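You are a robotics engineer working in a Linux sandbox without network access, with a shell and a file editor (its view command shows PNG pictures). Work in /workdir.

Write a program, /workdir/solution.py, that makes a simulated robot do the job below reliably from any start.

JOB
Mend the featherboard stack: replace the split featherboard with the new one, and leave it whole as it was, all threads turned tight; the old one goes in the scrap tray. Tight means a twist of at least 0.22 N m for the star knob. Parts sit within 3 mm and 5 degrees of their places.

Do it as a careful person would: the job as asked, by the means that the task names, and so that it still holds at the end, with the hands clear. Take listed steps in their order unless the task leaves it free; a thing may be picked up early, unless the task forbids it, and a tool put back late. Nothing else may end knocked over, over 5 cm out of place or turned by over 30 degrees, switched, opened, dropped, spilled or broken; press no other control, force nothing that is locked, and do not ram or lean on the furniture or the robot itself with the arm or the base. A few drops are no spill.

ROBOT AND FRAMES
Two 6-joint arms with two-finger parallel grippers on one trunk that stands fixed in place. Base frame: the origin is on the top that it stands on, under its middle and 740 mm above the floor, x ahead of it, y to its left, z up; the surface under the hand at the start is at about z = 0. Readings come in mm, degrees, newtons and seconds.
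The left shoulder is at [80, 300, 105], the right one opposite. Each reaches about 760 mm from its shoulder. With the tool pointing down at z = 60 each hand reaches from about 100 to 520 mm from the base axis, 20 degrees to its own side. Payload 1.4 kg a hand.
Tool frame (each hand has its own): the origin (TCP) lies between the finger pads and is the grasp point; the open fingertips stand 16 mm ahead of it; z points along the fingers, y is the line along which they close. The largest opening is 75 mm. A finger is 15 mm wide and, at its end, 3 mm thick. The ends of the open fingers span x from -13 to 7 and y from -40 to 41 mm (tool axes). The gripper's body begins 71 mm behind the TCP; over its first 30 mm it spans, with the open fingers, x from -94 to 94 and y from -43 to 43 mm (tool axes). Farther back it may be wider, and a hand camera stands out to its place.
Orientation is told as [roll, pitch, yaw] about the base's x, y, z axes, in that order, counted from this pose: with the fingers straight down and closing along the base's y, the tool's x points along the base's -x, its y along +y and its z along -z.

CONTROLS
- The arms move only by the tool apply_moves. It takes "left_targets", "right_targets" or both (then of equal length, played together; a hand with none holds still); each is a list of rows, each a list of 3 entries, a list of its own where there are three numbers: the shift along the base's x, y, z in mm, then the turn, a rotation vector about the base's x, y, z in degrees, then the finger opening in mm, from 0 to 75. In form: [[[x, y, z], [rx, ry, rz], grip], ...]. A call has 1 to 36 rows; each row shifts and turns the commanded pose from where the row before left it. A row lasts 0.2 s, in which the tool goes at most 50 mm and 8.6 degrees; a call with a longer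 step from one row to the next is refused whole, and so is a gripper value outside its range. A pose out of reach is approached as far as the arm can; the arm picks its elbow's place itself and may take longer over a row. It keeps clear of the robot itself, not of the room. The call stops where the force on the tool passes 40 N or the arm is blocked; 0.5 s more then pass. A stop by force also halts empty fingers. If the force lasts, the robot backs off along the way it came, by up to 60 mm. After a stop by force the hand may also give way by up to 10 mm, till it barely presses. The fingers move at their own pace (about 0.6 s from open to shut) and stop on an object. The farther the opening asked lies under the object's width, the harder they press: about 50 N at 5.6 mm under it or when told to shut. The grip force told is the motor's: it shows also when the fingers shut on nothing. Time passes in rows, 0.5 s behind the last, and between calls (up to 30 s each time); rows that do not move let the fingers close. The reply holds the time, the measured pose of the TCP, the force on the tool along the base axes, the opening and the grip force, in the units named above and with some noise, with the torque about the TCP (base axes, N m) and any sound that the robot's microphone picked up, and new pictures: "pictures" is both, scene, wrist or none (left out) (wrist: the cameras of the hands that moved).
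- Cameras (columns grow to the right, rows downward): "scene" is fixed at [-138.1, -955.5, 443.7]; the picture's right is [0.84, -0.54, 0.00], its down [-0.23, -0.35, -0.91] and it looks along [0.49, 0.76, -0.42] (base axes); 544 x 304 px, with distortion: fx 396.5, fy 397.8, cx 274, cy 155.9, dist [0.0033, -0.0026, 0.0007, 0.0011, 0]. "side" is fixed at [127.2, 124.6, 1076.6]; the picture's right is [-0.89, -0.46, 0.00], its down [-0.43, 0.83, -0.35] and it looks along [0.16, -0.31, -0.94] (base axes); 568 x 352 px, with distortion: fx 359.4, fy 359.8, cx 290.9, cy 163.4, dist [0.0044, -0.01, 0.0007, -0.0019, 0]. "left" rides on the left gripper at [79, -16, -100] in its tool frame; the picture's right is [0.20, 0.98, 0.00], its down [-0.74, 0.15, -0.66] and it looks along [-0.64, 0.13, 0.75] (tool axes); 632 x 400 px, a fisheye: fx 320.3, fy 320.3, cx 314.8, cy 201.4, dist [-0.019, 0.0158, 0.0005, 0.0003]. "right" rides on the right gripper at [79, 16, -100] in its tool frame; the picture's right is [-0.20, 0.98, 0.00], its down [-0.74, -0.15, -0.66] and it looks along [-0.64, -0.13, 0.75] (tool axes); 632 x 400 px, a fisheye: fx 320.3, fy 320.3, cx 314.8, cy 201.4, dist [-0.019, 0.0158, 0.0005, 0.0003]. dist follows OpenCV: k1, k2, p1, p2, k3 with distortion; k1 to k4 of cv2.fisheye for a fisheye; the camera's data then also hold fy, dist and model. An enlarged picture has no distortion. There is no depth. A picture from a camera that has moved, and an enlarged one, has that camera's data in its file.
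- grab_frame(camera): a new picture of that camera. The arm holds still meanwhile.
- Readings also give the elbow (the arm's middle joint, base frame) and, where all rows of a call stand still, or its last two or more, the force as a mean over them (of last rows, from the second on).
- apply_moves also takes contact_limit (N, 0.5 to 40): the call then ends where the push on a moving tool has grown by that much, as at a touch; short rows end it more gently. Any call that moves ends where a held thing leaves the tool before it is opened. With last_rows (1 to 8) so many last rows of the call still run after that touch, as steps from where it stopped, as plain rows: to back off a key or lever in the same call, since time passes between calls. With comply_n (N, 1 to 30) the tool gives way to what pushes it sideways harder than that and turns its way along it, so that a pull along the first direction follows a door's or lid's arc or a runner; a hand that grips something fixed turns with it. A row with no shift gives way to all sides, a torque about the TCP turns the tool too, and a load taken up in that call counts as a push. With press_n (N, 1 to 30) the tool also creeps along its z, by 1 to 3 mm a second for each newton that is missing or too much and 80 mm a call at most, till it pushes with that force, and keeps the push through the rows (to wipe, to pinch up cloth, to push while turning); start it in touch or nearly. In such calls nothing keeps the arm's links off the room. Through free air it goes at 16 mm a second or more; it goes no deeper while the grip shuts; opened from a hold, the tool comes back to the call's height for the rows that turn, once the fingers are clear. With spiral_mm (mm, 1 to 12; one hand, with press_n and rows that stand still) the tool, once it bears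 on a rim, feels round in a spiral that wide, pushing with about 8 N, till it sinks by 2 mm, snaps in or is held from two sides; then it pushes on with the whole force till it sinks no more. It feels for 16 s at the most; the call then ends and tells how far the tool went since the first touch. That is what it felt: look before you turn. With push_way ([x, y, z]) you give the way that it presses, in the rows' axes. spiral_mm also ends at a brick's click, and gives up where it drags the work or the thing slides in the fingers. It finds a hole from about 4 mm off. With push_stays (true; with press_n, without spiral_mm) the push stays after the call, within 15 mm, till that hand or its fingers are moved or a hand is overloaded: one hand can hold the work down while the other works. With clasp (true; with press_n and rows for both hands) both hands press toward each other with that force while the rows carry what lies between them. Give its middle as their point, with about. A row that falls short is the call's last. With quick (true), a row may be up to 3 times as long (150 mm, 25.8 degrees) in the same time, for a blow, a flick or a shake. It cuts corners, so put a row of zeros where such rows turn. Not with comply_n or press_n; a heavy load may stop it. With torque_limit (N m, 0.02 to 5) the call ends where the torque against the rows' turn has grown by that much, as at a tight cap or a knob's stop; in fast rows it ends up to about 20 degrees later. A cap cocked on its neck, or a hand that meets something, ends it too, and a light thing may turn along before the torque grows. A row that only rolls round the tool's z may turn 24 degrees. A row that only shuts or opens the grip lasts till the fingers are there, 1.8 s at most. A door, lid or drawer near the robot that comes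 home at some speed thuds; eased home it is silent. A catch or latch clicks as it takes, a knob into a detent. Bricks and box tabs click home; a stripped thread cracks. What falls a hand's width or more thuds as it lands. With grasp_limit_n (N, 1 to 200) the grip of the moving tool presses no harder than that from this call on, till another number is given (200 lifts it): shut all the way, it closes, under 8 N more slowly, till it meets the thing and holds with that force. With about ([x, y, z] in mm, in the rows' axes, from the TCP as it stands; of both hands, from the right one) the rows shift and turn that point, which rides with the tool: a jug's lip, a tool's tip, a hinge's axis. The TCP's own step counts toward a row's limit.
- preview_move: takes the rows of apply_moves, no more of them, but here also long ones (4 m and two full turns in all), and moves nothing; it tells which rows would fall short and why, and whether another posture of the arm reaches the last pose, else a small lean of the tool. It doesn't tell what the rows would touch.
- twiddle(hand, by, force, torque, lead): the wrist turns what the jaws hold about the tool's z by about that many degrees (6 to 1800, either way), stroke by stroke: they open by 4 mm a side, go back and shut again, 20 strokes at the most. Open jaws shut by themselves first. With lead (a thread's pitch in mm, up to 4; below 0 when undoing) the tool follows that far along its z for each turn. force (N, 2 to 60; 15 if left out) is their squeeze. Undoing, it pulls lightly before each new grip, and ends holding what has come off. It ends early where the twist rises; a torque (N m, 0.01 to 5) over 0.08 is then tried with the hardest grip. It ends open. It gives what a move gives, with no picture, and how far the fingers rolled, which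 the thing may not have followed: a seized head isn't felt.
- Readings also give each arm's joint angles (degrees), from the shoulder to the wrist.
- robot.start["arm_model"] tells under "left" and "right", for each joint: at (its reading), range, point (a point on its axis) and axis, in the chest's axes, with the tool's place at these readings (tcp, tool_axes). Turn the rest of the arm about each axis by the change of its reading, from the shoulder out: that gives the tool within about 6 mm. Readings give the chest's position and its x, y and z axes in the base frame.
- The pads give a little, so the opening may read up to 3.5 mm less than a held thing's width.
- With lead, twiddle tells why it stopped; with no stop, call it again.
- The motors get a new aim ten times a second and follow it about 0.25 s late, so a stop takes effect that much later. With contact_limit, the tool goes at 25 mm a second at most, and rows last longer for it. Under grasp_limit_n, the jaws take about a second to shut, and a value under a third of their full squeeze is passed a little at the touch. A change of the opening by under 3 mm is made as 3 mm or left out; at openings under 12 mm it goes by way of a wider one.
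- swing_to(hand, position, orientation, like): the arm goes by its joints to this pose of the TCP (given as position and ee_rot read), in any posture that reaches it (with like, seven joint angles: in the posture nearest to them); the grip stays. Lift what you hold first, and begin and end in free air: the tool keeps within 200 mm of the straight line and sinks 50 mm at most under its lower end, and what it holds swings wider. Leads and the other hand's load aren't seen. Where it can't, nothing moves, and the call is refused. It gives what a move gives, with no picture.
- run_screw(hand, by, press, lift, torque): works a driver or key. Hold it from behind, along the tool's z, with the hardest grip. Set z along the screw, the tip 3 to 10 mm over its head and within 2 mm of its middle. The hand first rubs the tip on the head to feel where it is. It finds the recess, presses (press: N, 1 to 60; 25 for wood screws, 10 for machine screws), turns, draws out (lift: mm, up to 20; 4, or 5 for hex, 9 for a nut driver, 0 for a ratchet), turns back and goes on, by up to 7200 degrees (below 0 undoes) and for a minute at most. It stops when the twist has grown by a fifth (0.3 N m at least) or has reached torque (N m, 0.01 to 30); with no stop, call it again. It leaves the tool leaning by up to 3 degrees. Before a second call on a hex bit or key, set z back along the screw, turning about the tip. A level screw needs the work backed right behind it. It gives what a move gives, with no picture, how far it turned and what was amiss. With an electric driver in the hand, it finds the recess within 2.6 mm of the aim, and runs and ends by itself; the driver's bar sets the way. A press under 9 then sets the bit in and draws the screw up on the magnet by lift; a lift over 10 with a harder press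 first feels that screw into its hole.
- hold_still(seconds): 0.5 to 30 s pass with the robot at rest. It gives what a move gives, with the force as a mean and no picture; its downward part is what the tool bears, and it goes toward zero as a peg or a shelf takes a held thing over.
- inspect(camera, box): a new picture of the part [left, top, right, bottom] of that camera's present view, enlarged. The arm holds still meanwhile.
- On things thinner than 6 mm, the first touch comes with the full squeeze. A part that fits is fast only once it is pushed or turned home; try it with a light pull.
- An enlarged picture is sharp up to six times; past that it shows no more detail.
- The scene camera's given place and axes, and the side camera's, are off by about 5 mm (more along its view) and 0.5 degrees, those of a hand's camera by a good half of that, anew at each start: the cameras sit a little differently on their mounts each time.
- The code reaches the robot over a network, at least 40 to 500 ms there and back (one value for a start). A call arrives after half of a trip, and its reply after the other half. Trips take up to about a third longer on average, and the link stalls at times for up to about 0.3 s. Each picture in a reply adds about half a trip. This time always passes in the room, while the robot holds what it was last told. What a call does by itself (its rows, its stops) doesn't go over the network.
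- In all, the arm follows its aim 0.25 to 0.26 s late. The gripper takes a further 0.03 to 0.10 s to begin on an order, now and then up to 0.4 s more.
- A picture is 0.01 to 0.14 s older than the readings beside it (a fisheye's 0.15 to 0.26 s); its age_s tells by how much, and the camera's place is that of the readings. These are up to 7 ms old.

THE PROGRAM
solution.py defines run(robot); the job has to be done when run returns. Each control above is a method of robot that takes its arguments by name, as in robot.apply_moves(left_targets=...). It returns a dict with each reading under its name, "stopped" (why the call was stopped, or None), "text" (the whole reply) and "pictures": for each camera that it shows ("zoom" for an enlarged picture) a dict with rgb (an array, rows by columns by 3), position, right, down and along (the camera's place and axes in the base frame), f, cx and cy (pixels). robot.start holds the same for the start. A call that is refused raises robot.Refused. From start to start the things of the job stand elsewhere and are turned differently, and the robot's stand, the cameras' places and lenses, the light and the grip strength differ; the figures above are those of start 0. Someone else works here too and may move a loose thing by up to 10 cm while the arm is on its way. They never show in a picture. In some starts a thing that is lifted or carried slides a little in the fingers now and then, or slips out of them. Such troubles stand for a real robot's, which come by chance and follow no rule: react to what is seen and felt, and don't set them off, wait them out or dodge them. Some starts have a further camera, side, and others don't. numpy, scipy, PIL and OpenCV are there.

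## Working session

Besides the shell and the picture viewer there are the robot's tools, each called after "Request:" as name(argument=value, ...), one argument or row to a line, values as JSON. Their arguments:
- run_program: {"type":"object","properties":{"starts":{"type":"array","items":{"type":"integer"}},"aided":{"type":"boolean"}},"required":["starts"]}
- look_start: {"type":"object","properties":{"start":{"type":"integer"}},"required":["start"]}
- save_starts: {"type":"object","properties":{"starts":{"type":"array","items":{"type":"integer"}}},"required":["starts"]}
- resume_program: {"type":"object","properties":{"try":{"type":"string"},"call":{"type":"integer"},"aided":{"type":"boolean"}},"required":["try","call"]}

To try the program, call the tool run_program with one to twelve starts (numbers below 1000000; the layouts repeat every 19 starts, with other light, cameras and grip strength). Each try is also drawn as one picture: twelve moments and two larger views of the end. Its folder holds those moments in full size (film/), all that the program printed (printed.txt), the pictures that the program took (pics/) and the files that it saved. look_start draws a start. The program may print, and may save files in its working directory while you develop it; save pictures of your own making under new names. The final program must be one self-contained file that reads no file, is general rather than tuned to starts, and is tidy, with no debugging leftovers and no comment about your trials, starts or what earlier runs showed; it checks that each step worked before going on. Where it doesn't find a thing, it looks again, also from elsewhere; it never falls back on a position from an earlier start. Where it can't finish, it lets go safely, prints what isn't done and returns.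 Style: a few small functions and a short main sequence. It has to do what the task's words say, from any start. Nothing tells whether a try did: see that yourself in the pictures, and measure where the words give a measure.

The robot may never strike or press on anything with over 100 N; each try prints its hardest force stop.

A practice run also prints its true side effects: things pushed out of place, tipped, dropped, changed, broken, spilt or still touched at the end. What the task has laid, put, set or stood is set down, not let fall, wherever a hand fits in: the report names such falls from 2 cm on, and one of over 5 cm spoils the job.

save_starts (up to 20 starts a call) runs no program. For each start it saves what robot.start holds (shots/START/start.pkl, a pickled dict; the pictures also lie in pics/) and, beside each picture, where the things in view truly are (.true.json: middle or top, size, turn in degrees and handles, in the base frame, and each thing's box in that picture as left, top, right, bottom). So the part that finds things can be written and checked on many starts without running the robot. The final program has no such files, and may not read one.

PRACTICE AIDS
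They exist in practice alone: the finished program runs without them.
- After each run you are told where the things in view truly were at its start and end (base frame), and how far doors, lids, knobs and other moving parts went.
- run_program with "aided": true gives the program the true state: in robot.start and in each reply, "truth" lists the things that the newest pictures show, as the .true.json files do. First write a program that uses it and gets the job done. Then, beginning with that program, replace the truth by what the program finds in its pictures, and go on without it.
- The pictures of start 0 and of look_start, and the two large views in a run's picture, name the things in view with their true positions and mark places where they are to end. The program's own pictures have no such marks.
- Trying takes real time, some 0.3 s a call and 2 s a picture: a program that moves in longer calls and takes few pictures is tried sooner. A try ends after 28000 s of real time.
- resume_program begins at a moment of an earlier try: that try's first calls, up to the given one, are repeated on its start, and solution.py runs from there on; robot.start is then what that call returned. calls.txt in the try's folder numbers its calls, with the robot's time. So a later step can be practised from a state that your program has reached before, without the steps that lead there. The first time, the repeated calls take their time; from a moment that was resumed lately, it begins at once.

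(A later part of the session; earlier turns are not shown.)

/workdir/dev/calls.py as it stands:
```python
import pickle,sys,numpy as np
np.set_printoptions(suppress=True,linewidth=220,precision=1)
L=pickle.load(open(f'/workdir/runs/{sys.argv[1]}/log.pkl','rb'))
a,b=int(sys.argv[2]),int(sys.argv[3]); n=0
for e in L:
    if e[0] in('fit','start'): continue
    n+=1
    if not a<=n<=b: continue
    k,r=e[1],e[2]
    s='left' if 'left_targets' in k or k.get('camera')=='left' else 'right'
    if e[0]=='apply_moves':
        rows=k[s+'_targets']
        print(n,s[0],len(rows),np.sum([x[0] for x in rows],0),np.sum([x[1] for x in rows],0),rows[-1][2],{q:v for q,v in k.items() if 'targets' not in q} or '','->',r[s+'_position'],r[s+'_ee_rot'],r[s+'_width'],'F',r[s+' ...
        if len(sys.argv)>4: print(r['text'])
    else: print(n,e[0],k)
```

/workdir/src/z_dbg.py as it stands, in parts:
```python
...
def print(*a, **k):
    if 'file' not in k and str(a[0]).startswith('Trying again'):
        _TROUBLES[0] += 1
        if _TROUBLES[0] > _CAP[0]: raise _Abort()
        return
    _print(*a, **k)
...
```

```bash
cd /workdir && python3 - <<'E'
import subprocess,re
for run,a,b in (('038_start16',613,678),('038_start7',429,520),('038_start13',797,900)):
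    L=subprocess.run(['python3','dev/calls.py',run,str(a),str(b)],capture_output=True,text=True).stdout.split('\n')
    for p,l in zip(L,L[1:]):
        if ' 0.0  ->' in p and ' 40.0  ->' in l: print(run[-2:],l[:40],'| from',p.split('->')[1][:48])
E
python3 dev/lg.py 038_start1 574 640 | cut -c1-140 | head -24
```

```text
16 628 r 18 [-30.3  -0.1  23.9] [-0.2  0.1  | from  [303.1, -222.9, 60.9] [-0.6, 1.2, -2.2] 0.0 F [
16 639 r 18 [-29.1   7.4  24.3] [-0.1  0.   | from  [302.4, -222.2, 60.0] [-0.5, 1.5, 18.4] 0.0 F [
16 650 r 18 [-28.9   7.5  24. ] [-0.2 -0.   | from  [301.4, -223.1, 60.5] [0.4, 1.4, 37.6] 0.0 F [0
16 660 r 17 [-28.5   7.9  24.6] [-0.  -0.1  | from  [300.2, -223.4, 59.5] [0.9, 1.5, 58.0] 0.0 F [1
t7 444 r 17 [-14.8  26.4  24.3] [0.1 0.  0. | from  [413.9, -296.1, 48.9] [-1.0, -0.5, 77.2] 0.0 F 
t7 456 r 2 [0 0 0] [0 0 0] 40.0  -> [338.7, | from  [337.6, -429.0, 72.3] [-0.4, 0.0, 97.1] 0.0 F [
t7 466 r 18 [ 0.3 31.  23.8] [-0.1  0.2 -0. | from  [419.7, -299.9, 49.1] [1.1, -0.4, -83.3] 0.0 F 
t7 477 r 2 [0 0 0] [0 0 0] 40.0  -> [343.0, | from  [343.8, -430.4, 71.9] [0.3, 0.6, -103.1] 0.0 F 
t7 488 r 18 [-20.5 -22.   24.3] [-0.   0.1  | from  [414.0, -298.6, 51.7] [-0.7, 0.3, 117.2] 0.0 F 
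13 808 r 29 [   0.8 -101.2   23.6] [-0.1 -0 | from  [404.1, -195.9, 38.2] [-0.1, -2.0, 78.0] 0.0 F 
13 818 r 17 [ -7.9 -28.8  23.9] [-0.  -0.   | from  [411.9, -286.0, 38.1] [0.1, -1.8, 57.8] 0.0 F [
13 829 r 18 [ -7.8 -29.   24. ] [-0.1  0.   | from  [409.8, -301.9, 37.8] [-0.5, -1.9, 78.1] 0.0 F 
13 839 r 18 [-8.2 29.6 23.6] [0.  0.2 0. ]  | from  [409.1, -322.6, 38.5] [-0.5, -1.7, 78.0] 0.0 F 
13 849 r 18 [-0.4 30.8 23.6] [0.  0.2 0.1]  | from  [407.8, -317.9, 38.9] [-1.0, -1.4, 97.8] 0.0 F 
13 868 r 18 [-0.1 30.5 23.4] [-0.1  0.1 -0. | from  [411.1, -309.9, 39.9] [1.1, 1.3, -82.3] 0.0 F [
13 879 r 18 [ -7.3 -29.3  24.7] [-0.  -0.3  | from  [409.3, -290.3, 36.4] [-0.3, -1.3, 97.9] 0.0 F 
13 889 r 18 [-7.5 29.1 24.6] [ 0.1  0.1 -0. | from  [411.9, -306.2, 38.0] [0.5, 1.4, -102.2] 0.0 F 
13 899 r 18 [ -8.  -29.1  23.8] [-0.2 -0.1  | from  [413.0, -289.6, 38.9] [1.2, 1.3, -82.2] 0.0 F [
TAKEN red c574 TRUE (-77 167 46 yaw -30 tilt 0) L154
TOSSED red (-42 73 81 34 -28 -88) c576 L154
< find mid (-58 113 29) tilt 90 TRUE (-57 112 29 yaw -60 tilt 90) c585 L157
> regrasp red (-54 106 20 -60 -90 0) c585 L157
> pick red (-54 106 20 -60 -90 0) c585 L157
> park red (-56 102 57 -82 -89 21) c596 L161 (1 fails)
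  call 597 right hand out of reach, approached as far as the arm can: row 26 (row 26: joint 6 at its end (1 is at the shoulder); short by 1 
> park red (-93 139 102 -90 -45 168) c599 L162
< set_down mid (-82 145 65) tilt 90 TRUE (-83 146 65 yaw 90 tilt 90) c606 L164
> regrasp red (-73 152 65 -90 0 -180) c606 L164
> pick red (-73 152 65 -90 0 -180) c606 L164
  call 607 right hand out of reach, approached as far as the arm can: row 7 (row 7: joint 6 at its end (1 is at the shoulder); short by 1 mm
! pick: out of reach L164
< find mid (-84 146 65) tilt 90 TRUE (-83 146 65 yaw 90 tilt 90) c616 L167
> regrasp red (-74 153 65 -90 0 -180) c616 L167
> pick red (-74 153 65 -90 0 -180) c616 L167
> park red (-75 153 102 -90 -1 180) c626 L171
  call 627 right hand out of reach, approached as far as the arm can: row 7 (row 7: joint 6 at its end (1 is at the shoulder); short by 5 mm
> park red (-76 130 96 -52 -1 -179) c629 L172
  call 630 right hand out of reach, approached as far as the arm can: row 2 (row 2: joint 6 at its end (1 is at the shoulder); short by 1 mm
> park red (-74 129 95 -51 0 -179) c632 L173
  call 633 right hand out of reach, approached as far as the arm can: row 2 (row 2: joint 6 at its end (1 is at the shoulder); short by 1 mm
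> park red (-74 128 95 -51 0 -179) c635 L174
  call 636 right hand out of reach, approached as far as the arm can: row 2 (row 2: joint 6 at its end (1 is at the shoulder); short by 1 mm
```

```bash
cd /workdir && ls && wc -l src/*.py && cat mk.sh mt.sh
```

```text
__pycache__
dev
mk.sh
mt.sh
pics
runs
shots
solution.py
src
src_old1
src_old2
src_old3
src_old4
src_old5
start0
v
   666 src/a_core.py
   608 src/b_find.py
   482 src/c_job.py
    26 src/x0.py
    45 src/x1.py
    14 src/x10.py
    25 src/x11.py
    20 src/x12.py
    36 src/x13.py
    22 src/x14.py
     5 src/x15.py
    36 src/x16.py
    28 src/x2.py
    24 src/x3.py
    43 src/x4.py
    16 src/x5.py
    19 src/x6.py
    45 src/x7.py
    24 src/x8.py
    33 src/x9.py
    44 src/y_drop.py
   138 src/z_dbg.py
  2399 total
#!/bin/bash
cd /workdir/src; cat "$@" > ../solution.py; python3 -m py_compile ../solution.py
#!/bin/bash
# torture build: mt.sh 'python dict update'
cd /workdir; ./mk.sh a_core.py b_find.py c_job.py z_dbg.py x16.py
sed -i '0,/    for _ in range(12):/s//    for _ in range(40):/' solution.py
echo "_TOSS.update($1)" >> solution.py; python3 -m py_compile solution.py
```

```bash
cd /workdir && cat src/a_core.py
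```

```text
"""Mend the featherboard stack: swap the split featherboard for the new one.

All planning is in the station's frame: the origin is on the table midway between the two studs,
x points to the fence, y along it, z up.  The arms' readings are off by degrees, so each hand
camera matches the edges of a model of the station and its parts, and a Kalman filter turns
these matches into joint offsets.
"""
from collections import namedtuple
from contextlib import suppress
from copy import copy
from functools import lru_cache
from itertools import product

import cv2
import numpy as np
from scipy.linalg import block_diag
from scipy.ndimage import maximum_filter, maximum_filter1d
from scipy.spatial import ConvexHull
from scipy.spatial.transform import Rotation


class Trouble(Exception):
    """A step that could not be finished."""


# ---------------------------------------------------------------- poses (mm, degrees)

DOWN = np.diag([-1.0, 1.0, -1.0])
inv = np.linalg.inv
norm = np.linalg.norm
RANDOM = np.random.default_rng(0)


def unit(v):
    return v / (norm(v, axis=-1, keepdims=True) + 1e-12)


def turn(vector):
    return cv2.Rodrigues(np.radians(np.asarray(vector, float)))[0]


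def pose(position=(0, 0, 0), yaw=0.0, axes=None):
    T = np.eye(4)
    T[:3, :3] = turn([0, 0, yaw]) if axes is None else axes
    T[:3, 3] = position
    return T


def hand_pose(position, yaw=0.0, pitch=0.0, roll=0.0):
    return pose(position, axes=turn([0, 0, yaw]) @ turn([0, pitch, 0]) @ turn([roll, 0, 0]) @ DOWN)


def hand_angles(T):
    """Yaw, pitch and roll of a hand."""
    return Rotation.from_matrix(T[:3, :3] @ DOWN).as_euler('xyz', degrees=True)[::-1]


def carry(T, points):
    return np.asarray(points, float) @ T[:3, :3].T + T[:3, 3]


def nudge(step, about=(0, 0, 0)):
    """The motion that shifts by step[:3] and turns by step[3:] about a point."""
    R = turn(step[3:])
    return pose(about - R @ about + step[:3], axes=R)


def gap(A, B):
    """Shift and turn that lead from pose B to pose A."""
    return np.r_[A[:3, 3] - B[:3, 3], Rotation.from_matrix(A[:3, :3] @ B[:3, :3].T).as_rotvec(degrees=True)]


def raised(T, by):
    return pose((0, 0, by)) @ T


def at_height(T, z):
    return raised(T, z - T[2, 3])


def backed(T, by):
    return T @ pose((0, 0, -by))


def apart(A, B):
    return norm((A - B)[:2, 3])


def yaw_of(T):
    return np.degrees(np.arctan2(T[1, 0], T[0, 0]))


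def tilt_of(T):
    return np.degrees(np.arccos(np.clip(T[2, 2], -1, 1)))


def wrap(angle):
    return (angle + 180) % 360 - 180


def circle(radius, count):
    angles = np.arange(count) * 2 * np.pi / count
    return radius * np.c_[np.cos(angles), np.sin(angles), 0 * angles]


# ---------------------------------------------------------------- shapes

COLOURS = dict(table=(185, 180, 170), insert=(62, 62, 68), red=(160, 42, 40), black=(28, 28, 30),
               blue=(50, 80, 122), wood=(200, 165, 125), old=(100, 76, 54), metal=(140, 140, 142),
               yellow=(190, 140, 20), fence=(150, 119, 86), finger=(45, 45, 45), hole=(30, 20, 16))
DARK = ('black', 'finger', 'red', 'old', 'blue', 'insert')


class Solid:
    """A convex body: its face planes, and points with directions along its edges."""

    def __init__(self, corners, colour, step=3.0):
        self.corners = corners = np.asarray(corners, float)
        self.colour, self.centre = colour, corners.mean(0)
        self.radius = norm(corners - self.centre, axis=1).max()
        hull = ConvexHull(corners)
        self.planes = np.unique(hull.equations.round(5) + 0.0, axis=0)
        points, ways = [], []
        for i, face in enumerate(hull.simplices):
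            for k, j in enumerate(hull.neighbors[i]):
                a, b = corners[np.delete(face, k)]
                if j > i and hull.equations[i, :3] @ hull.equations[j, :3] < 0.9999 and norm(b - a) > 0.5:
                    n = max(1, round(norm(b - a) / step))
                    points += [a + (b - a) * (t + 0.5) / n for t in range(n)]
                    ways += [unit(b - a)] * n
        self.points, self.ways = np.array(points), np.array(ways)


def skin(corners, count):
    """Points spread evenly over the convex hull of the corners, and its normals there."""
    hull = ConvexHull(corners)
    triangles = corners[hull.simplices]
    area = norm(np.cross(triangles[:, 1] - triangles[:, 0], triangles[:, 2] - triangles[:, 0]), axis=1).cumsum()
    k = np.searchsorted(area, (np.arange(count) + 0.5) / count * area[-1])
    return np.einsum('ni,nij->nj', RANDOM.dirichlet((1, 1, 1), count), triangles[k]), hull.equations[k, :3]


def prism(outline, z0, z1, colour, step=3.0):
    return Solid([(x, y, z) for x, y in outline for z in (z0, z1)], colour, step)


def block(x0, x1, y0, y1, z0, z1, colour, step=3.0):
    return prism([(x0, y0), (x1, y0), (x1, y1), (x0, y1)], z0, z1, colour, step)


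def disc(x, y, radius, z0, z1, colour, sides=16):
    return prism(circle(radius / np.cos(np.pi / sides), sides)[:, :2] + (x, y), z0, z1, colour)


STUDS = (-40, 40)
STUD_TOP = 75.0
SHOULDER = 55.0  # the height at which the studs' threads meet their thicker shanks
HOLE = 4.75
FENCE = 95.6
TRAY_FLOOR = 4.0
TIP = 18.5  # how far ahead of the tool's origin the fingers touch


def holes(top):
    return [disc(0, y, HOLE, top - 1, top + 0.05, 'hole') for y in STUDS]


def board_shape(colour):
    comb = [(12, -65), (38, -46.8), (38, 65.3), (12, 46)]
    return [block(-20, 12, -65, 65, 0, 14, colour), prism(comb, 0, 14, colour)] + holes(14)


def strip_shape(width, length, height, colour):
    return [block(-width / 2, width / 2, -length / 2, length / 2, 0, height, colour)] + holes(height)


def knob_shape():
    quarter = [(19.9, 2.3), (18.4, 4.4), (13, 7.5)]
    lobes = [(sx * k * x, sy * k * y, z) for x, y in quarter for sx in (-1, 1) for sy in (-1, 1)
             for k, z in ((0.8, 13.1), (1, 14.6), (1, 25), (0.92, 27))]
    return [Solid(carry(pose(yaw=a), lobes), 'black') for a in (30, 90, 150)] + [disc(0, 0, 9.2, 0, 16, 'black', 12)]


def station_shape():
    fence = [block(FENCE, 115, 26.3 * s, 400 * s, 0, 61, 'fence', 6) for s in (-1, 1)]
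    fence.append(block(114, 122, -26.3, 26.3, 0, 61, 'metal', 100))
    studs = [disc(0, y, 3.85, 5, STUD_TOP - 0.5, 'metal', 12) for y in STUDS]
    return [block(28.9, 95.7, -110.1, 110.1, -1, 0.1, 'insert'), disc(71, 0, 21, -1, 0.2, 'red', 32),
            disc(71, 0, 10.9, -1, 0.3, 'black', 20), block(-20.2, 20, -87.5, 87.5, 0, 6, 'metal')] + fence + studs


def tray_shape():
    def ring(inset, z):
        x, y = 62.5 - inset, 100 - inset
        half = [(x, 11 - y), (x, y - 11), (x - 11, y), (11 - x, y)]
        return [(s * a, s * b, z) for s in (1, -1) for a, b in half]

    rings = np.array([ring(0, 31.2), ring(3, 31.2), ring(5, 0), ring(8, 0)])
    walls = [Solid(np.r_[rings[:, k], rings[:, k - 1]], 'yellow', 5) for k in range(8)]
    return walls + [Solid(ring(6, 0) + ring(6, TRAY_FLOOR), 'yellow', 500)]


def finger_shape(opening, margin=0.0):
    """Both fingers in the tool's frame, from their cross-sections: z, far x, inner y, outer y."""
    cuts = [(16 + 2 * margin, -5, -0.35, 2.65), (-9.8, -27.2, 0.25, 7.1), (-52.9, -67.2, 3.4, 25.2)]
    if margin:
        cuts.append((-66, -67.2, 3.4, 25.2))
    rings = [[(x, y + opening / 2, z) for x in (far - margin, 6.7 + margin) for y in (inner - margin, outer + margin)]
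             for z, far, inner, outer in cuts]
    return [Solid(np.array(a + b) * (1, side, 1), 'finger', 1.5) for side in (-1, 1) for a, b in zip(rings, rings[1:])]


PALM = block(-80, 12, -95, 95, -100, -59, 'finger', 10)  # what the gripper's body may hide from its camera


@lru_cache
def hand_points(opening):
    """Points all over the hand, in the tool's frame: the fingers and their heels, the body, the wrist and the camera."""
    heels = [(-94, 7, side * (opening / 2 + 2), side * (opening / 2 + 26), -72, -51.5) for side in (-1, 1)]
    rest = [(-94, 25, -45, 45, -100, -58), (-35, 35, -35, 35, -200, -100), (25, 100, -38, 38, -125, -90)]
    solids = finger_shape(opening) + [block(*sides, 'finger', 8) for sides in heels + rest]
    return np.vstack([points for s in solids for points in (s.corners, s.points, skin(s.corners, 150)[0])]) + (0, 0, TIP - 16)


FIXED = np.zeros(6)
SEATED = np.array([0.7, 0.7, 0, 0, 0, 0.7])
THREADED = np.array([0.2, 0.2, 2, 0, 0, 12])
LYING = np.array([4, 4, 0, 0, 0, 4])
HELD = np.array([1, 0.7, 0, 0, 0, 0.5])
ABOUT_LEVEL = np.array([4, 4, 2, 1, 1, 4])
ASKEW = np.array([4, 4, 4, 5, 5, 5])


class Thing:
    """A shape at a pose: in the station's frame, or in the tool's while an arm holds it.

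    slack tells how far it may be from that pose, as shifts and turns in that frame's axes.
    rests are the poses in which it can lie on a table; twins are the turns after which it looks the same."""

    def __init__(self, name, solids, T=None, slack=FIXED, holder=None, ups=((0, 0, 1),), twins=((0, 0, 0),)):
        self.name, self.solids, self.T, self.slack, self.holder = name, solids, T, slack, holder
        self.colour = solids[0].colour
        self.corners = np.vstack([s.corners for s in solids])
        self.points = np.vstack([s.points for s in solids])
        self.low, self.high = self.corners.min(0), self.corners.max(0)
        self.middle, self.size = (self.low + self.high) / 2, norm(self.high - self.low)
        self.rests = [self.resting(unit(np.array(up, float))) for up in ups]
        self.twins = [nudge(np.r_[0, 0, 0, twin], self.middle) for twin in twins]
        self.match, self.edges, self.missed, self.least_match = 0.0, 0, False, 0.42

    def resting(self, up):
        axis = unit(np.cross(up, (0, 0, 1))) if up[:2].round(6).any() else np.array([1, 0, 0])
        return pose((0, 0, -(self.corners @ up).min()), axes=turn(axis * np.degrees(np.arccos(up[2]))))

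    def place(self):
        return self.holder.pose() @ self.T if self.holder else self.T

    def centre(self):
        return carry(self.place(), self.middle)

    def bottom(self):
        return carry(self.place(), self.corners)[:, 2].min()

    def lay(self, T, slack):
        self.T, self.slack, self.holder, self.missed = T, slack, None, False

    def loose(self):
        return self.holder is None and self.slack[0] > 2

    def seen(self):
        return self.edges >= 15 and self.match > 0.58

    def texture(self, shot):
        """From -1 to 1, how far the pattern on the thing bears its pose out."""
        return 0.0

    def frozen(self):
        still = copy(self)
        still.lay(self.place(), FIXED)
        return still


# ---------------------------------------------------------------- matching shapes to pictures

class View:
    """A picture with its lens."""

    def __init__(self, picture):
        self.image = picture['rgb'].astype(np.float32)
        self.f, self.centre = picture['f'], np.array([picture['cx'], picture['cy']])
        self.fisheye = picture['dist'] if picture.get('model') == 'fisheye' else None

    def project(self, P):
        if self.fisheye is None:
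            return P[:, :2] / np.maximum(P[:, 2:], 1e-3) * self.f + self.centre
        r = np.hypot(P[:, 0], P[:, 1]) + 1e-9
        angle = np.arctan2(r, P[:, 2])
        bent = angle * np.polyval([*self.fisheye[::-1], 1], angle ** 2)
        return P[:, :2] * (bent / r)[:, None] * self.f + self.centre

    def rays(self, pixels):
        """The directions that these pixels of a fisheye picture look in."""
        off = (pixels - self.centre) / self.f
        angle = norm(off, axis=1) + 1e-9
        return np.c_[off * (np.sin(angle) / angle)[:, None], np.cos(angle)]

    def shows(self, P):
        size = np.array(self.image.shape[1::-1])
        pixel = self.project(P)
        return (P[:, 2] > 15) & (pixel > 4).all(1) & (pixel < size - 5).all(1) & (norm(pixel - size / 2, axis=1) < 0.56 * size[0])

    def sample(self, pixels):
        if pixels.size == 0:
            return np.zeros((*pixels.shape[:-1], 3))
        return cv2.remap(self.image, pixels.astype(np.float32), None, cv2.INTER_LINEAR, borderMode=cv2.BORDER_REPLICATE)


Shot = namedtuple('Shot', 'arm view screens')  # a picture, the arm that took it, and what may hide things in it


def cast(scene, rays):
    """For rays from the camera: the distance to the first solid hit, its index (or -1) and the face's normal."""
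    depth, hit, normal = np.full(len(rays), np.inf), np.full(len(rays), -1), np.zeros((len(rays), 3))
    for i, (solid, T) in enumerate(scene):
        centre, normals = carry(T, solid.centre), solid.planes[:, :3] @ T[:3, :3].T
        near = np.flatnonzero((rays @ centre) ** 2 > centre @ centre - solid.radius ** 2)
        slope = rays[near] @ normals.T + 1e-12
        reach = (normals @ T[:3, 3] - solid.planes[:, 3]) / slope
        entries = np.where(slope < 0, reach, -np.inf)
        entry = entries.max(1)
        first = (entry < np.where(slope > 0, reach, np.inf).min(1)) & (entry > 0) & (entry < depth[near])
        depth[near[first]], hit[near[first]], normal[near[first]] = entry[first], i, normals[entries[first].argmax(1)]
    return depth, hit, normal


class Edges:
    """The edge points of things that a camera should see, with the contrast expected across each."""

    def __init__(self, view, camera, things, screens=()):
        bodies = [(thing, inv(camera) @ thing.place()) for thing in [*things, *screens]]
        scene = [(solid, T) for thing, T in bodies for solid in thing.solids]
        owners = np.array([k for k, thing in enumerate(things) for _ in thing.solids])
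        drawn = scene[:len(owners)]
        P = np.vstack([carry(T, solid.points) for solid, T in drawn])
        way = np.vstack([solid.ways @ T[:3, :3].T for solid, T in drawn])
        own = np.concatenate([np.full(len(solid.points), i) for i, (solid, _) in enumerate(drawn)])
        keep = view.shows(P) & (np.abs((unit(P) * way).sum(1)) < 0.95)
        P, way, own = P[keep], way[keep], own[keep]

        aside = unit(np.cross(P, way))
        rays = np.r_[unit(P) - aside * 1.6 / view.f, unit(P) + aside * 1.6 / view.f]
        depth, hit, normal = (a.reshape(2, len(P), *a.shape[1:]) for a in cast(scene, rays))
        beyond = depth - norm(P, axis=1)
        names = np.array([solid.colour for solid, _ in scene] + ['table'])[hit]
        crease = names[0] == names[1]
        keep = (((hit == own) & (np.abs(beyond) < 4)).any(0) & ~((hit != own) & (beyond < -2.5)).any(0)
                & ~(crease & ((normal[0] * normal[1]).sum(1) > 0.75)))
        shade = np.where(hit < 0, 1, 0.68 + 0.32 * np.clip(normal @ camera[2, :3], 0, 1))
        colour = np.array([COLOURS[s.colour] for s, _ in scene] + [COLOURS['table']])[hit] * shade[..., None]
        shiny = (names == 'metal').any(0) & ~np.isin(names, DARK).any(0)

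        contrast = (colour[1] - colour[0]) / (colour.sum(0) + 30)
        crease |= norm(contrast, axis=1) < 0.1
        self.view, self.P, self.owner, self.crease = view, P[keep], owners[own[keep]], crease[keep]
        self.contrast = np.where((names == 'hole').any(0)[:, None], contrast.mean(1, keepdims=True), contrast)[keep]
< truncated lines 366-386 >
...]
        line = sum(self.view.sample(pixels + k * self.along[:, None]) for k in range(-2, 3)) / 5
        before, after = (line[:, :-4] + line[:, 1:-3]) / 2, (line[:, 3:-1] + line[:, 4:]) / 2
        contrast = (after - before) / (after + before + 30)
        contrast -= self.shading[:, None] * contrast.mean(2, keepdims=True)
        agree = np.clip(((unit(contrast) * unit(self.contrast)[:, None]).sum(2) - 0.2) / 0.6, 0, 1)
        size = norm(contrast, axis=2) * np.where(self.unsigned[:, None], 1, agree)
        usual = np.where(self.unsigned, 0.08, 0.04 + 0.25 * norm(self.contrast, axis=1))[:, None]
        return size ** 2 / (size ** 2 + usual ** 2), norm(after - before, axis=2)

    def offsets(self, reach):
        """The offset of the likeliest edge in the picture from each point, and its quality."""
        quality, step = self.profiles(reach + 1)
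        offset = np.arange(-reach, reach + 1)
        quality = quality[:, 1:-1] * (step[:, 1:-1] >= step[:, :-2]) * (step[:, 1:-1] > step[:, 2:])
        i, j = np.arange(len(step)), (quality * np.exp(-(offset / reach) ** 2)).argmax(1)
        a, b, c = step[i, j], step[i, j + 1], step[i, j + 2]
        return offset[j] + np.clip(0.5 * (a - c) / (a - 2 * b + c - 1e-6), -0.5, 0.5), quality[i, j]


def swarm(quality, start, slopes):
    """The step, in standard deviations, that lays the most points on edges; start and slopes are in pixels."""
    reach = quality.shape[1] // 2
    quality = quality - quality.mean(1, keepdims=True)
    rows, best = np.arange(len(quality)), np.zeros((1, slopes.shape[1]))
    for blur, spread in ((7, 1.2), (5, 0.4), (3, 0.15), (1, 0.06)):
        wide = maximum_filter1d(quality, blur, axis=1)
        wide[:, [0, -1]] = 0
        steps = best[RANDOM.integers(len(best), size=1500)] + RANDOM.normal(size=(1500, best.shape[1])) * spread
        steps = np.r_[best, steps]
        columns = np.clip(np.rint(start + steps @ slopes.T).astype(int) + reach, 0, 2 * reach)
        best = steps[np.argsort((steps ** 2).sum(1) - wide[rows, columns].sum(1))[:25]]
    return best[0]


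def linearise(shot, things):
    """The things' edges in a shot, and how they shift with the arm's errors and with the things' poses."""
    arm, camera = shot.arm, shot.arm.camera()
    edges = Edges(shot.view, camera, things, shot.screens)
    standing = np.array([thing.holder is None for thing in things])[edges.owner, None]
    by_arm = -edges.slopes(inv(camera), np.zeros(3)) @ arm.motions(camera[:3, 3]) * standing
    by_things = np.zeros((len(edges.P), len(things), 6))
    for k, thing in enumerate(things):
        mine = edges.owner == k
        if thing.slack.any() and mine.any():
            by_things[mine, k] = edges.slopes(inv(arm.mount if thing.holder else camera), carry(inv(camera), thing.centre()))[mine]
    return edges, by_arm, by_things.reshape(-1, 6 * len(things))


def fit(shots, things):
    """Correct the arm's errors in each shot, and the poses of the things, so that their edges lie on the pictures'."""
    spread = block_diag(*[np.linalg.cholesky(shot.arm.doubt) for shot in shots], *[np.diag(t.slack) for t in things])
    first, total = 9 * len(shots), np.zeros(len(spread))
    errors = [slice(k, k + 9) for k in range(0, first, 9)]
    poses = [slice(k, k + 6) for k in range(first, len(total), 6)]

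    def gather(measure):
        edges, by_arm, by_things = zip(*[linearise(shot, things) for shot in shots])
        columns = zip(*[(e.owner, e.crease, *measure(e)) for e in edges])
        return np.c_[block_diag(*by_arm), np.vstack(by_things)] @ spread, *map(np.concatenate, columns)

    def advance(step):
        total[:] += step
        step = spread @ step
        for shot, part in zip(shots, errors):
            shot.arm.error = shot.arm.error + step[part]
        for thing, part in zip(things, poses):
            thing.T = nudge(step[part], carry(thing.T, thing.middle)) @ thing.T

    slopes, owner, crease, quality, _ = gather(lambda edges: edges.profiles(45))
    firm = np.array([t.holder is None and t.slack.max() <= 1 for t in things])[owner]
    step = np.zeros(len(total))
    for mine, part in [(firm, slice(0, first))] + [(owner == k, part) for k, part in enumerate(poses)]:
        if mine.sum() > 15 and slopes[mine, part].any():
            step[part] = swarm((quality * np.where(crease, 0.3, 1)[:, None])[mine], slopes[mine] @ step, slopes[mine, part])
    advance(step)

    for reach in (7, 4, 3):
        slopes, owner, crease, offset, quality = gather(lambda edges: edges.offsets(reach))
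        step = np.zeros(len(total))
        for _ in range(6):
            miss = offset - slopes @ step
            weight = 0.4 * quality * np.where(crease, 0.3, 1) / (1 + (4 * miss / reach) ** 2) ** 2
            information = slopes.T @ (slopes * weight[:, None]) + np.eye(len(total))
            step = np.linalg.solve(information, slopes.T @ (weight * offset) - total)
        advance(step)
    for shot, part in zip(shots, errors):
        shot.arm.doubt = (spread @ inv(information) @ spread.T)[part, part]
    good = (quality > 0.35) & (np.abs(miss) < 1.6)
    for k, thing in enumerate(things):
        mine = (owner == k) & ~crease
        thing.edges, thing.match = mine.sum(), good[mine].sum() / max(mine.sum(), 1)


# ---------------------------------------------------------------- the arms

JOINTS = [0, 1, 3, 4, 5, 6]
WRIST = 3
CLOSE_UP = [160, 0, 470, 310]
OPEN = 75.0


class Arm:
    """One arm with its hand camera, moved in the station's frame with its learnt errors taken out."""

    def __init__(self, robot, side):
        self.robot, self.side, self.grip, self.awake = robot, side, OPEN, False
        model = robot.start['arm_model'][side]
        self.chest = pose(robot.start['chest position'], axes=np.array(robot.start['chest axes']).T)
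        self.axes, self.pivots = unit(np.array(model['axis'])[JOINTS]), np.array(model['point'])[JOINTS]
        self.zero, self.limits = np.array(model['at'])[JOINTS], np.array(model['range'])[JOINTS]
        self.tool = pose(model['tcp'], axes=Rotation.from_matrix(np.array(model['tool_axes']).T).as_matrix())
        self.base = np.eye(4)
        self.error = np.zeros(9)  # six joint offsets, then a shift of the whole arm
        self.doubt = np.diag([4, 0.7, 0.7, 3, 3, 3, 25, 25, 2]) ** 2.0
        self.take(robot.start)
        self.aim = self.last_look = self.joints  # aim: where the joints would come to rest in free air
        lens = robot.start['pictures'][side]
        self.lens = View(lens)
        axes = Rotation.from_matrix(np.array([lens['right'], lens['down'], lens['along']]).T).as_matrix()
        self.mount = inv(self.pose()) @ pose(lens['position'], axes=axes)

    def take(self, reply):
        roll, pitch, yaw = reply[self.side + '_ee_rot']
        read = hand_pose(reply[self.side + '_position'], yaw, pitch, roll)
        joints = np.array(reply[self.side + '_joint angles'])[JOINTS]
        self.joints = self.solve(self.pose(joints) @ inv(self.as_read(joints)) @ read, joints)
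        self.width, self.twist = reply[self.side + '_width'], reply[self.side + '_torque'][2]
        self.force = norm(reply[self.side + '_contact_force'])
        self.reply = reply

    def chain(self, joints, T):
        """The tool's pose for these joint angles with the chest at T, and the joints' axes and pivots."""
        axes, pivots = [], []
        for axis, pivot, angle in zip(self.axes, self.pivots, joints - self.zero):
            axes.append(T[:3, :3] @ axis)
            pivots.append(carry(T, pivot))
            T = T @ nudge(np.r_[0, 0, 0, axis * angle], pivot)
        return T @ self.tool, np.array(axes), np.array(pivots)

    def true_chain(self, joints):
        return self.chain(joints + self.error[:6], pose(self.error[6:]) @ self.base @ self.chest)

    def as_read(self, joints):
        return self.chain(joints, self.chest)[0]

    def pose(self, joints=None):
        return self.true_chain(self.joints if joints is None else joints)[0]

    def camera(self):
        return self.pose() @ self.mount

    def foot(self):
        return self.true_chain(self.joints)[2][0, :2]

    def bearing(self, target):
        out = target[:2, 3] - self.foot()
        return np.degrees(np.arctan2(out[1], out[0]))

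    def motions(self, point, joints=None):
        """How a point on the hand shifts and turns with each of the arm's errors."""
        _, axes, pivots = self.true_chain(self.joints if joints is None else joints)
        return np.c_[np.c_[np.radians(np.cross(axes, point - pivots)), axes].T, np.eye(6, 3)]

    def solve(self, target, joints):
        """The joint readings, near the given ones, at which the tool is truly at the target."""
        for _ in range(30):
            now = self.pose(joints)
            miss = gap(target, now)
            if np.abs(miss).max() < 0.02:
                break
            step = np.linalg.lstsq(self.motions(now[:3, 3], joints)[:, :6], miss, rcond=1e-4)[0]
            joints = joints + step * min(1, 25 / np.abs(step).max())
        return joints

    def room(self, target, leeway=0):
        """About the degrees that the joints have to spare at the target, if the fingers may lean outward by the leeway."""
        bearing, sign = self.bearing(target), self.axes[0, 2]
        wrist = wrap(bearing - hand_angles(target)[0])
        joints = self.solve(target, np.array([sign * (bearing - yaw_of(self.base)), 15, 95, 70, 90, sign * wrist]))
        if np.abs(gap(target, self.pose(joints))).max() > 0.1:
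            return -90.0
        tool, _, pivots = self.chain(joints, self.chest)
        off_foot = norm(backed(tool, 80)[:2, 3] - pivots[0, :2]) - np.interp(abs(wrist), (25, 45, 70, 110), (166, 134, 134, 164))
        joints[WRIST] -= leeway
        return min((joints - self.limits[:, 0]).min(), (self.limits[:, 1] - joints).min(), off_foot / 2)

    def spelt(self, T):
        """Position and angles of a hand pose, with the yaw on the side to which the wrist can turn."""
        yaw, pitch, roll = hand_angles(T)
        return np.r_[T[:3, 3], self.bearing(T) + wrap(yaw - self.bearing(T)), pitch, roll]

    def within_reach(self, target):
        """Joints for the target; where the wrist cannot bend that far, the fingers lean outward instead."""
        joints = self.solve(target, self.aim)
        for _ in range(8):
            over = min(joints[WRIST] - self.limits[WRIST, 1] + 1.5, 4)
            if over > 0.5:
                target = nudge(np.r_[0, 0, 0, -over * self.true_chain(joints)[1][WRIST]], target[:3, 3]) @ target
                joints = self.solve(target, joints)
        return joints

    def rows(self, targets, speed=25, spin=8):
        """Rows that lead the aim straight through the targets at so many mm and degrees a row."""
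        a, rows, longest = self.spelt(self.pose(self.aim)), [], 8.5 if spin <= 8 else 25
        for b in map(self.spelt, targets):
            count = int(max(norm((b - a)[:3]) / speed, np.abs((b - a)[3:]).sum() / spin)) + 1
            for c in np.linspace(a, b, count + 1)[1:]:
                before, self.aim = self.aim, self.within_reach(hand_pose(c[:3], *c[3:]))
                step = gap(self.as_read(self.aim), self.as_read(before))
                parts = int(max(norm(step[:3]) / 49, norm(step[3:]) / longest)) + 1
                rows += [[list(step[:3] / parts), list(step[3:] / parts), self.grip]] * parts
            a = b
        return rows

    def rest(self, grip=None):
        """A row that stands still, till the fingers are at a new opening if one is given."""
        self.grip = self.grip if grip is None else float(min(grip, OPEN))
        return [[[0, 0, 0], [0, 0, 0], self.grip]]

    def play(self, rows, **options):
        """Run rows; tell whether they ran to their end."""
        for k in range(0, len(rows), 36):
            try:
                self.take(self.robot.apply_moves(**{self.side + '_targets': rows[k:k + 36]}, **options))
            except self.robot.Refused as refusal:
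                self.reply = dict(self.reply, stopped=str(refusal))
            if 'out of reach' in self.reply['text']:
                self.reply = dict(self.reply, stopped='out of reach', text='')
            if self.reply['stopped']:
                self.aim = self.joints
                return False
        return True

    def learn_aim(self):
        """In free air, draw the aim toward the readings: only half way where friction may explain the gap."""
        lag = gap(self.pose(), self.pose(self.aim))
        self.aim = self.aim + (self.joints - self.aim) * (1 if max(norm(lag[:3]) / 3.5, norm(lag[3:]) / 2) > 1 else 0.5)

    def push(self, *targets, speed=6):
        """Move where something may be in the way; the soft arm then stays behind its aim."""
        if not self.play(self.rows(targets, speed) + self.rest()):
            raise Trouble(f'the {self.side} arm stopped short: {self.reply["stopped"]}')

    def go(self, *targets, speed=25):
        """Move through free air."""
        self.push(*targets, speed=speed)
        if self.force > 8 and norm(gap(self.pose(), targets[-1])[:3]) > 3:
            raise Trouble(f'something is in the way of the {self.side} arm')
        self.learn_aim()

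    def settle(self, target, within=0.7, tries=6):
        """Go to the target and work off what friction and sag leave over."""
        for _ in range(tries):
            miss = gap(target, self.pose())
            if norm(miss[:3]) < within and norm(miss[3:]) < within:
                break
            self.go(target, speed=12)

    def picture(self, box=CLOSE_UP):
        """An enlarged part of the hand camera's view, or without a box all of it."""
        drift = np.minimum(0.06 + 0.02 * np.abs(self.joints - self.last_look), 0.3)
        sag = norm((self.pose() - self.pose(self.last_look))[2, :3])  # the hand's weight bears on the wrist anew
        self.doubt = self.doubt + np.diag(np.r_[drift, 0.2, 0.2, 0.2] ** 2 + (sag * np.array([0, 0, 0, 2, 2, 1, 0, 0, 2])) ** 2)
        self.last_look = self.joints
        if box is None:
            return View(self.robot.grab_frame(camera=self.side)['pictures'][self.side])
        return View(self.robot.inspect(camera=self.side, box=box)['pictures']['zoom'])

    def hand(self):
        return Thing('hand', finger_shape(self.width, 1.5) + [PALM], np.eye(4), holder=self)

    def find_mount(self):
        """Learn where the camera sits on the hand from the outline of the fingers."""
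        view = self.picture([180, 90, 450, 360])
        palm = Thing('palm', [block(-80, 30, -95, 95, -100, -50, 'finger', 100)], np.eye(4), holder=self)
        for slack in (3, 3, 1):
            fingers = Thing('fingers', finger_shape(self.width), np.eye(4), np.repeat([slack, 0.1], 3), self)
            fit([Shot(self, view, [palm])], [fingers])
            self.mount = inv(fingers.T) @ self.mount
        return fingers.seen()
```

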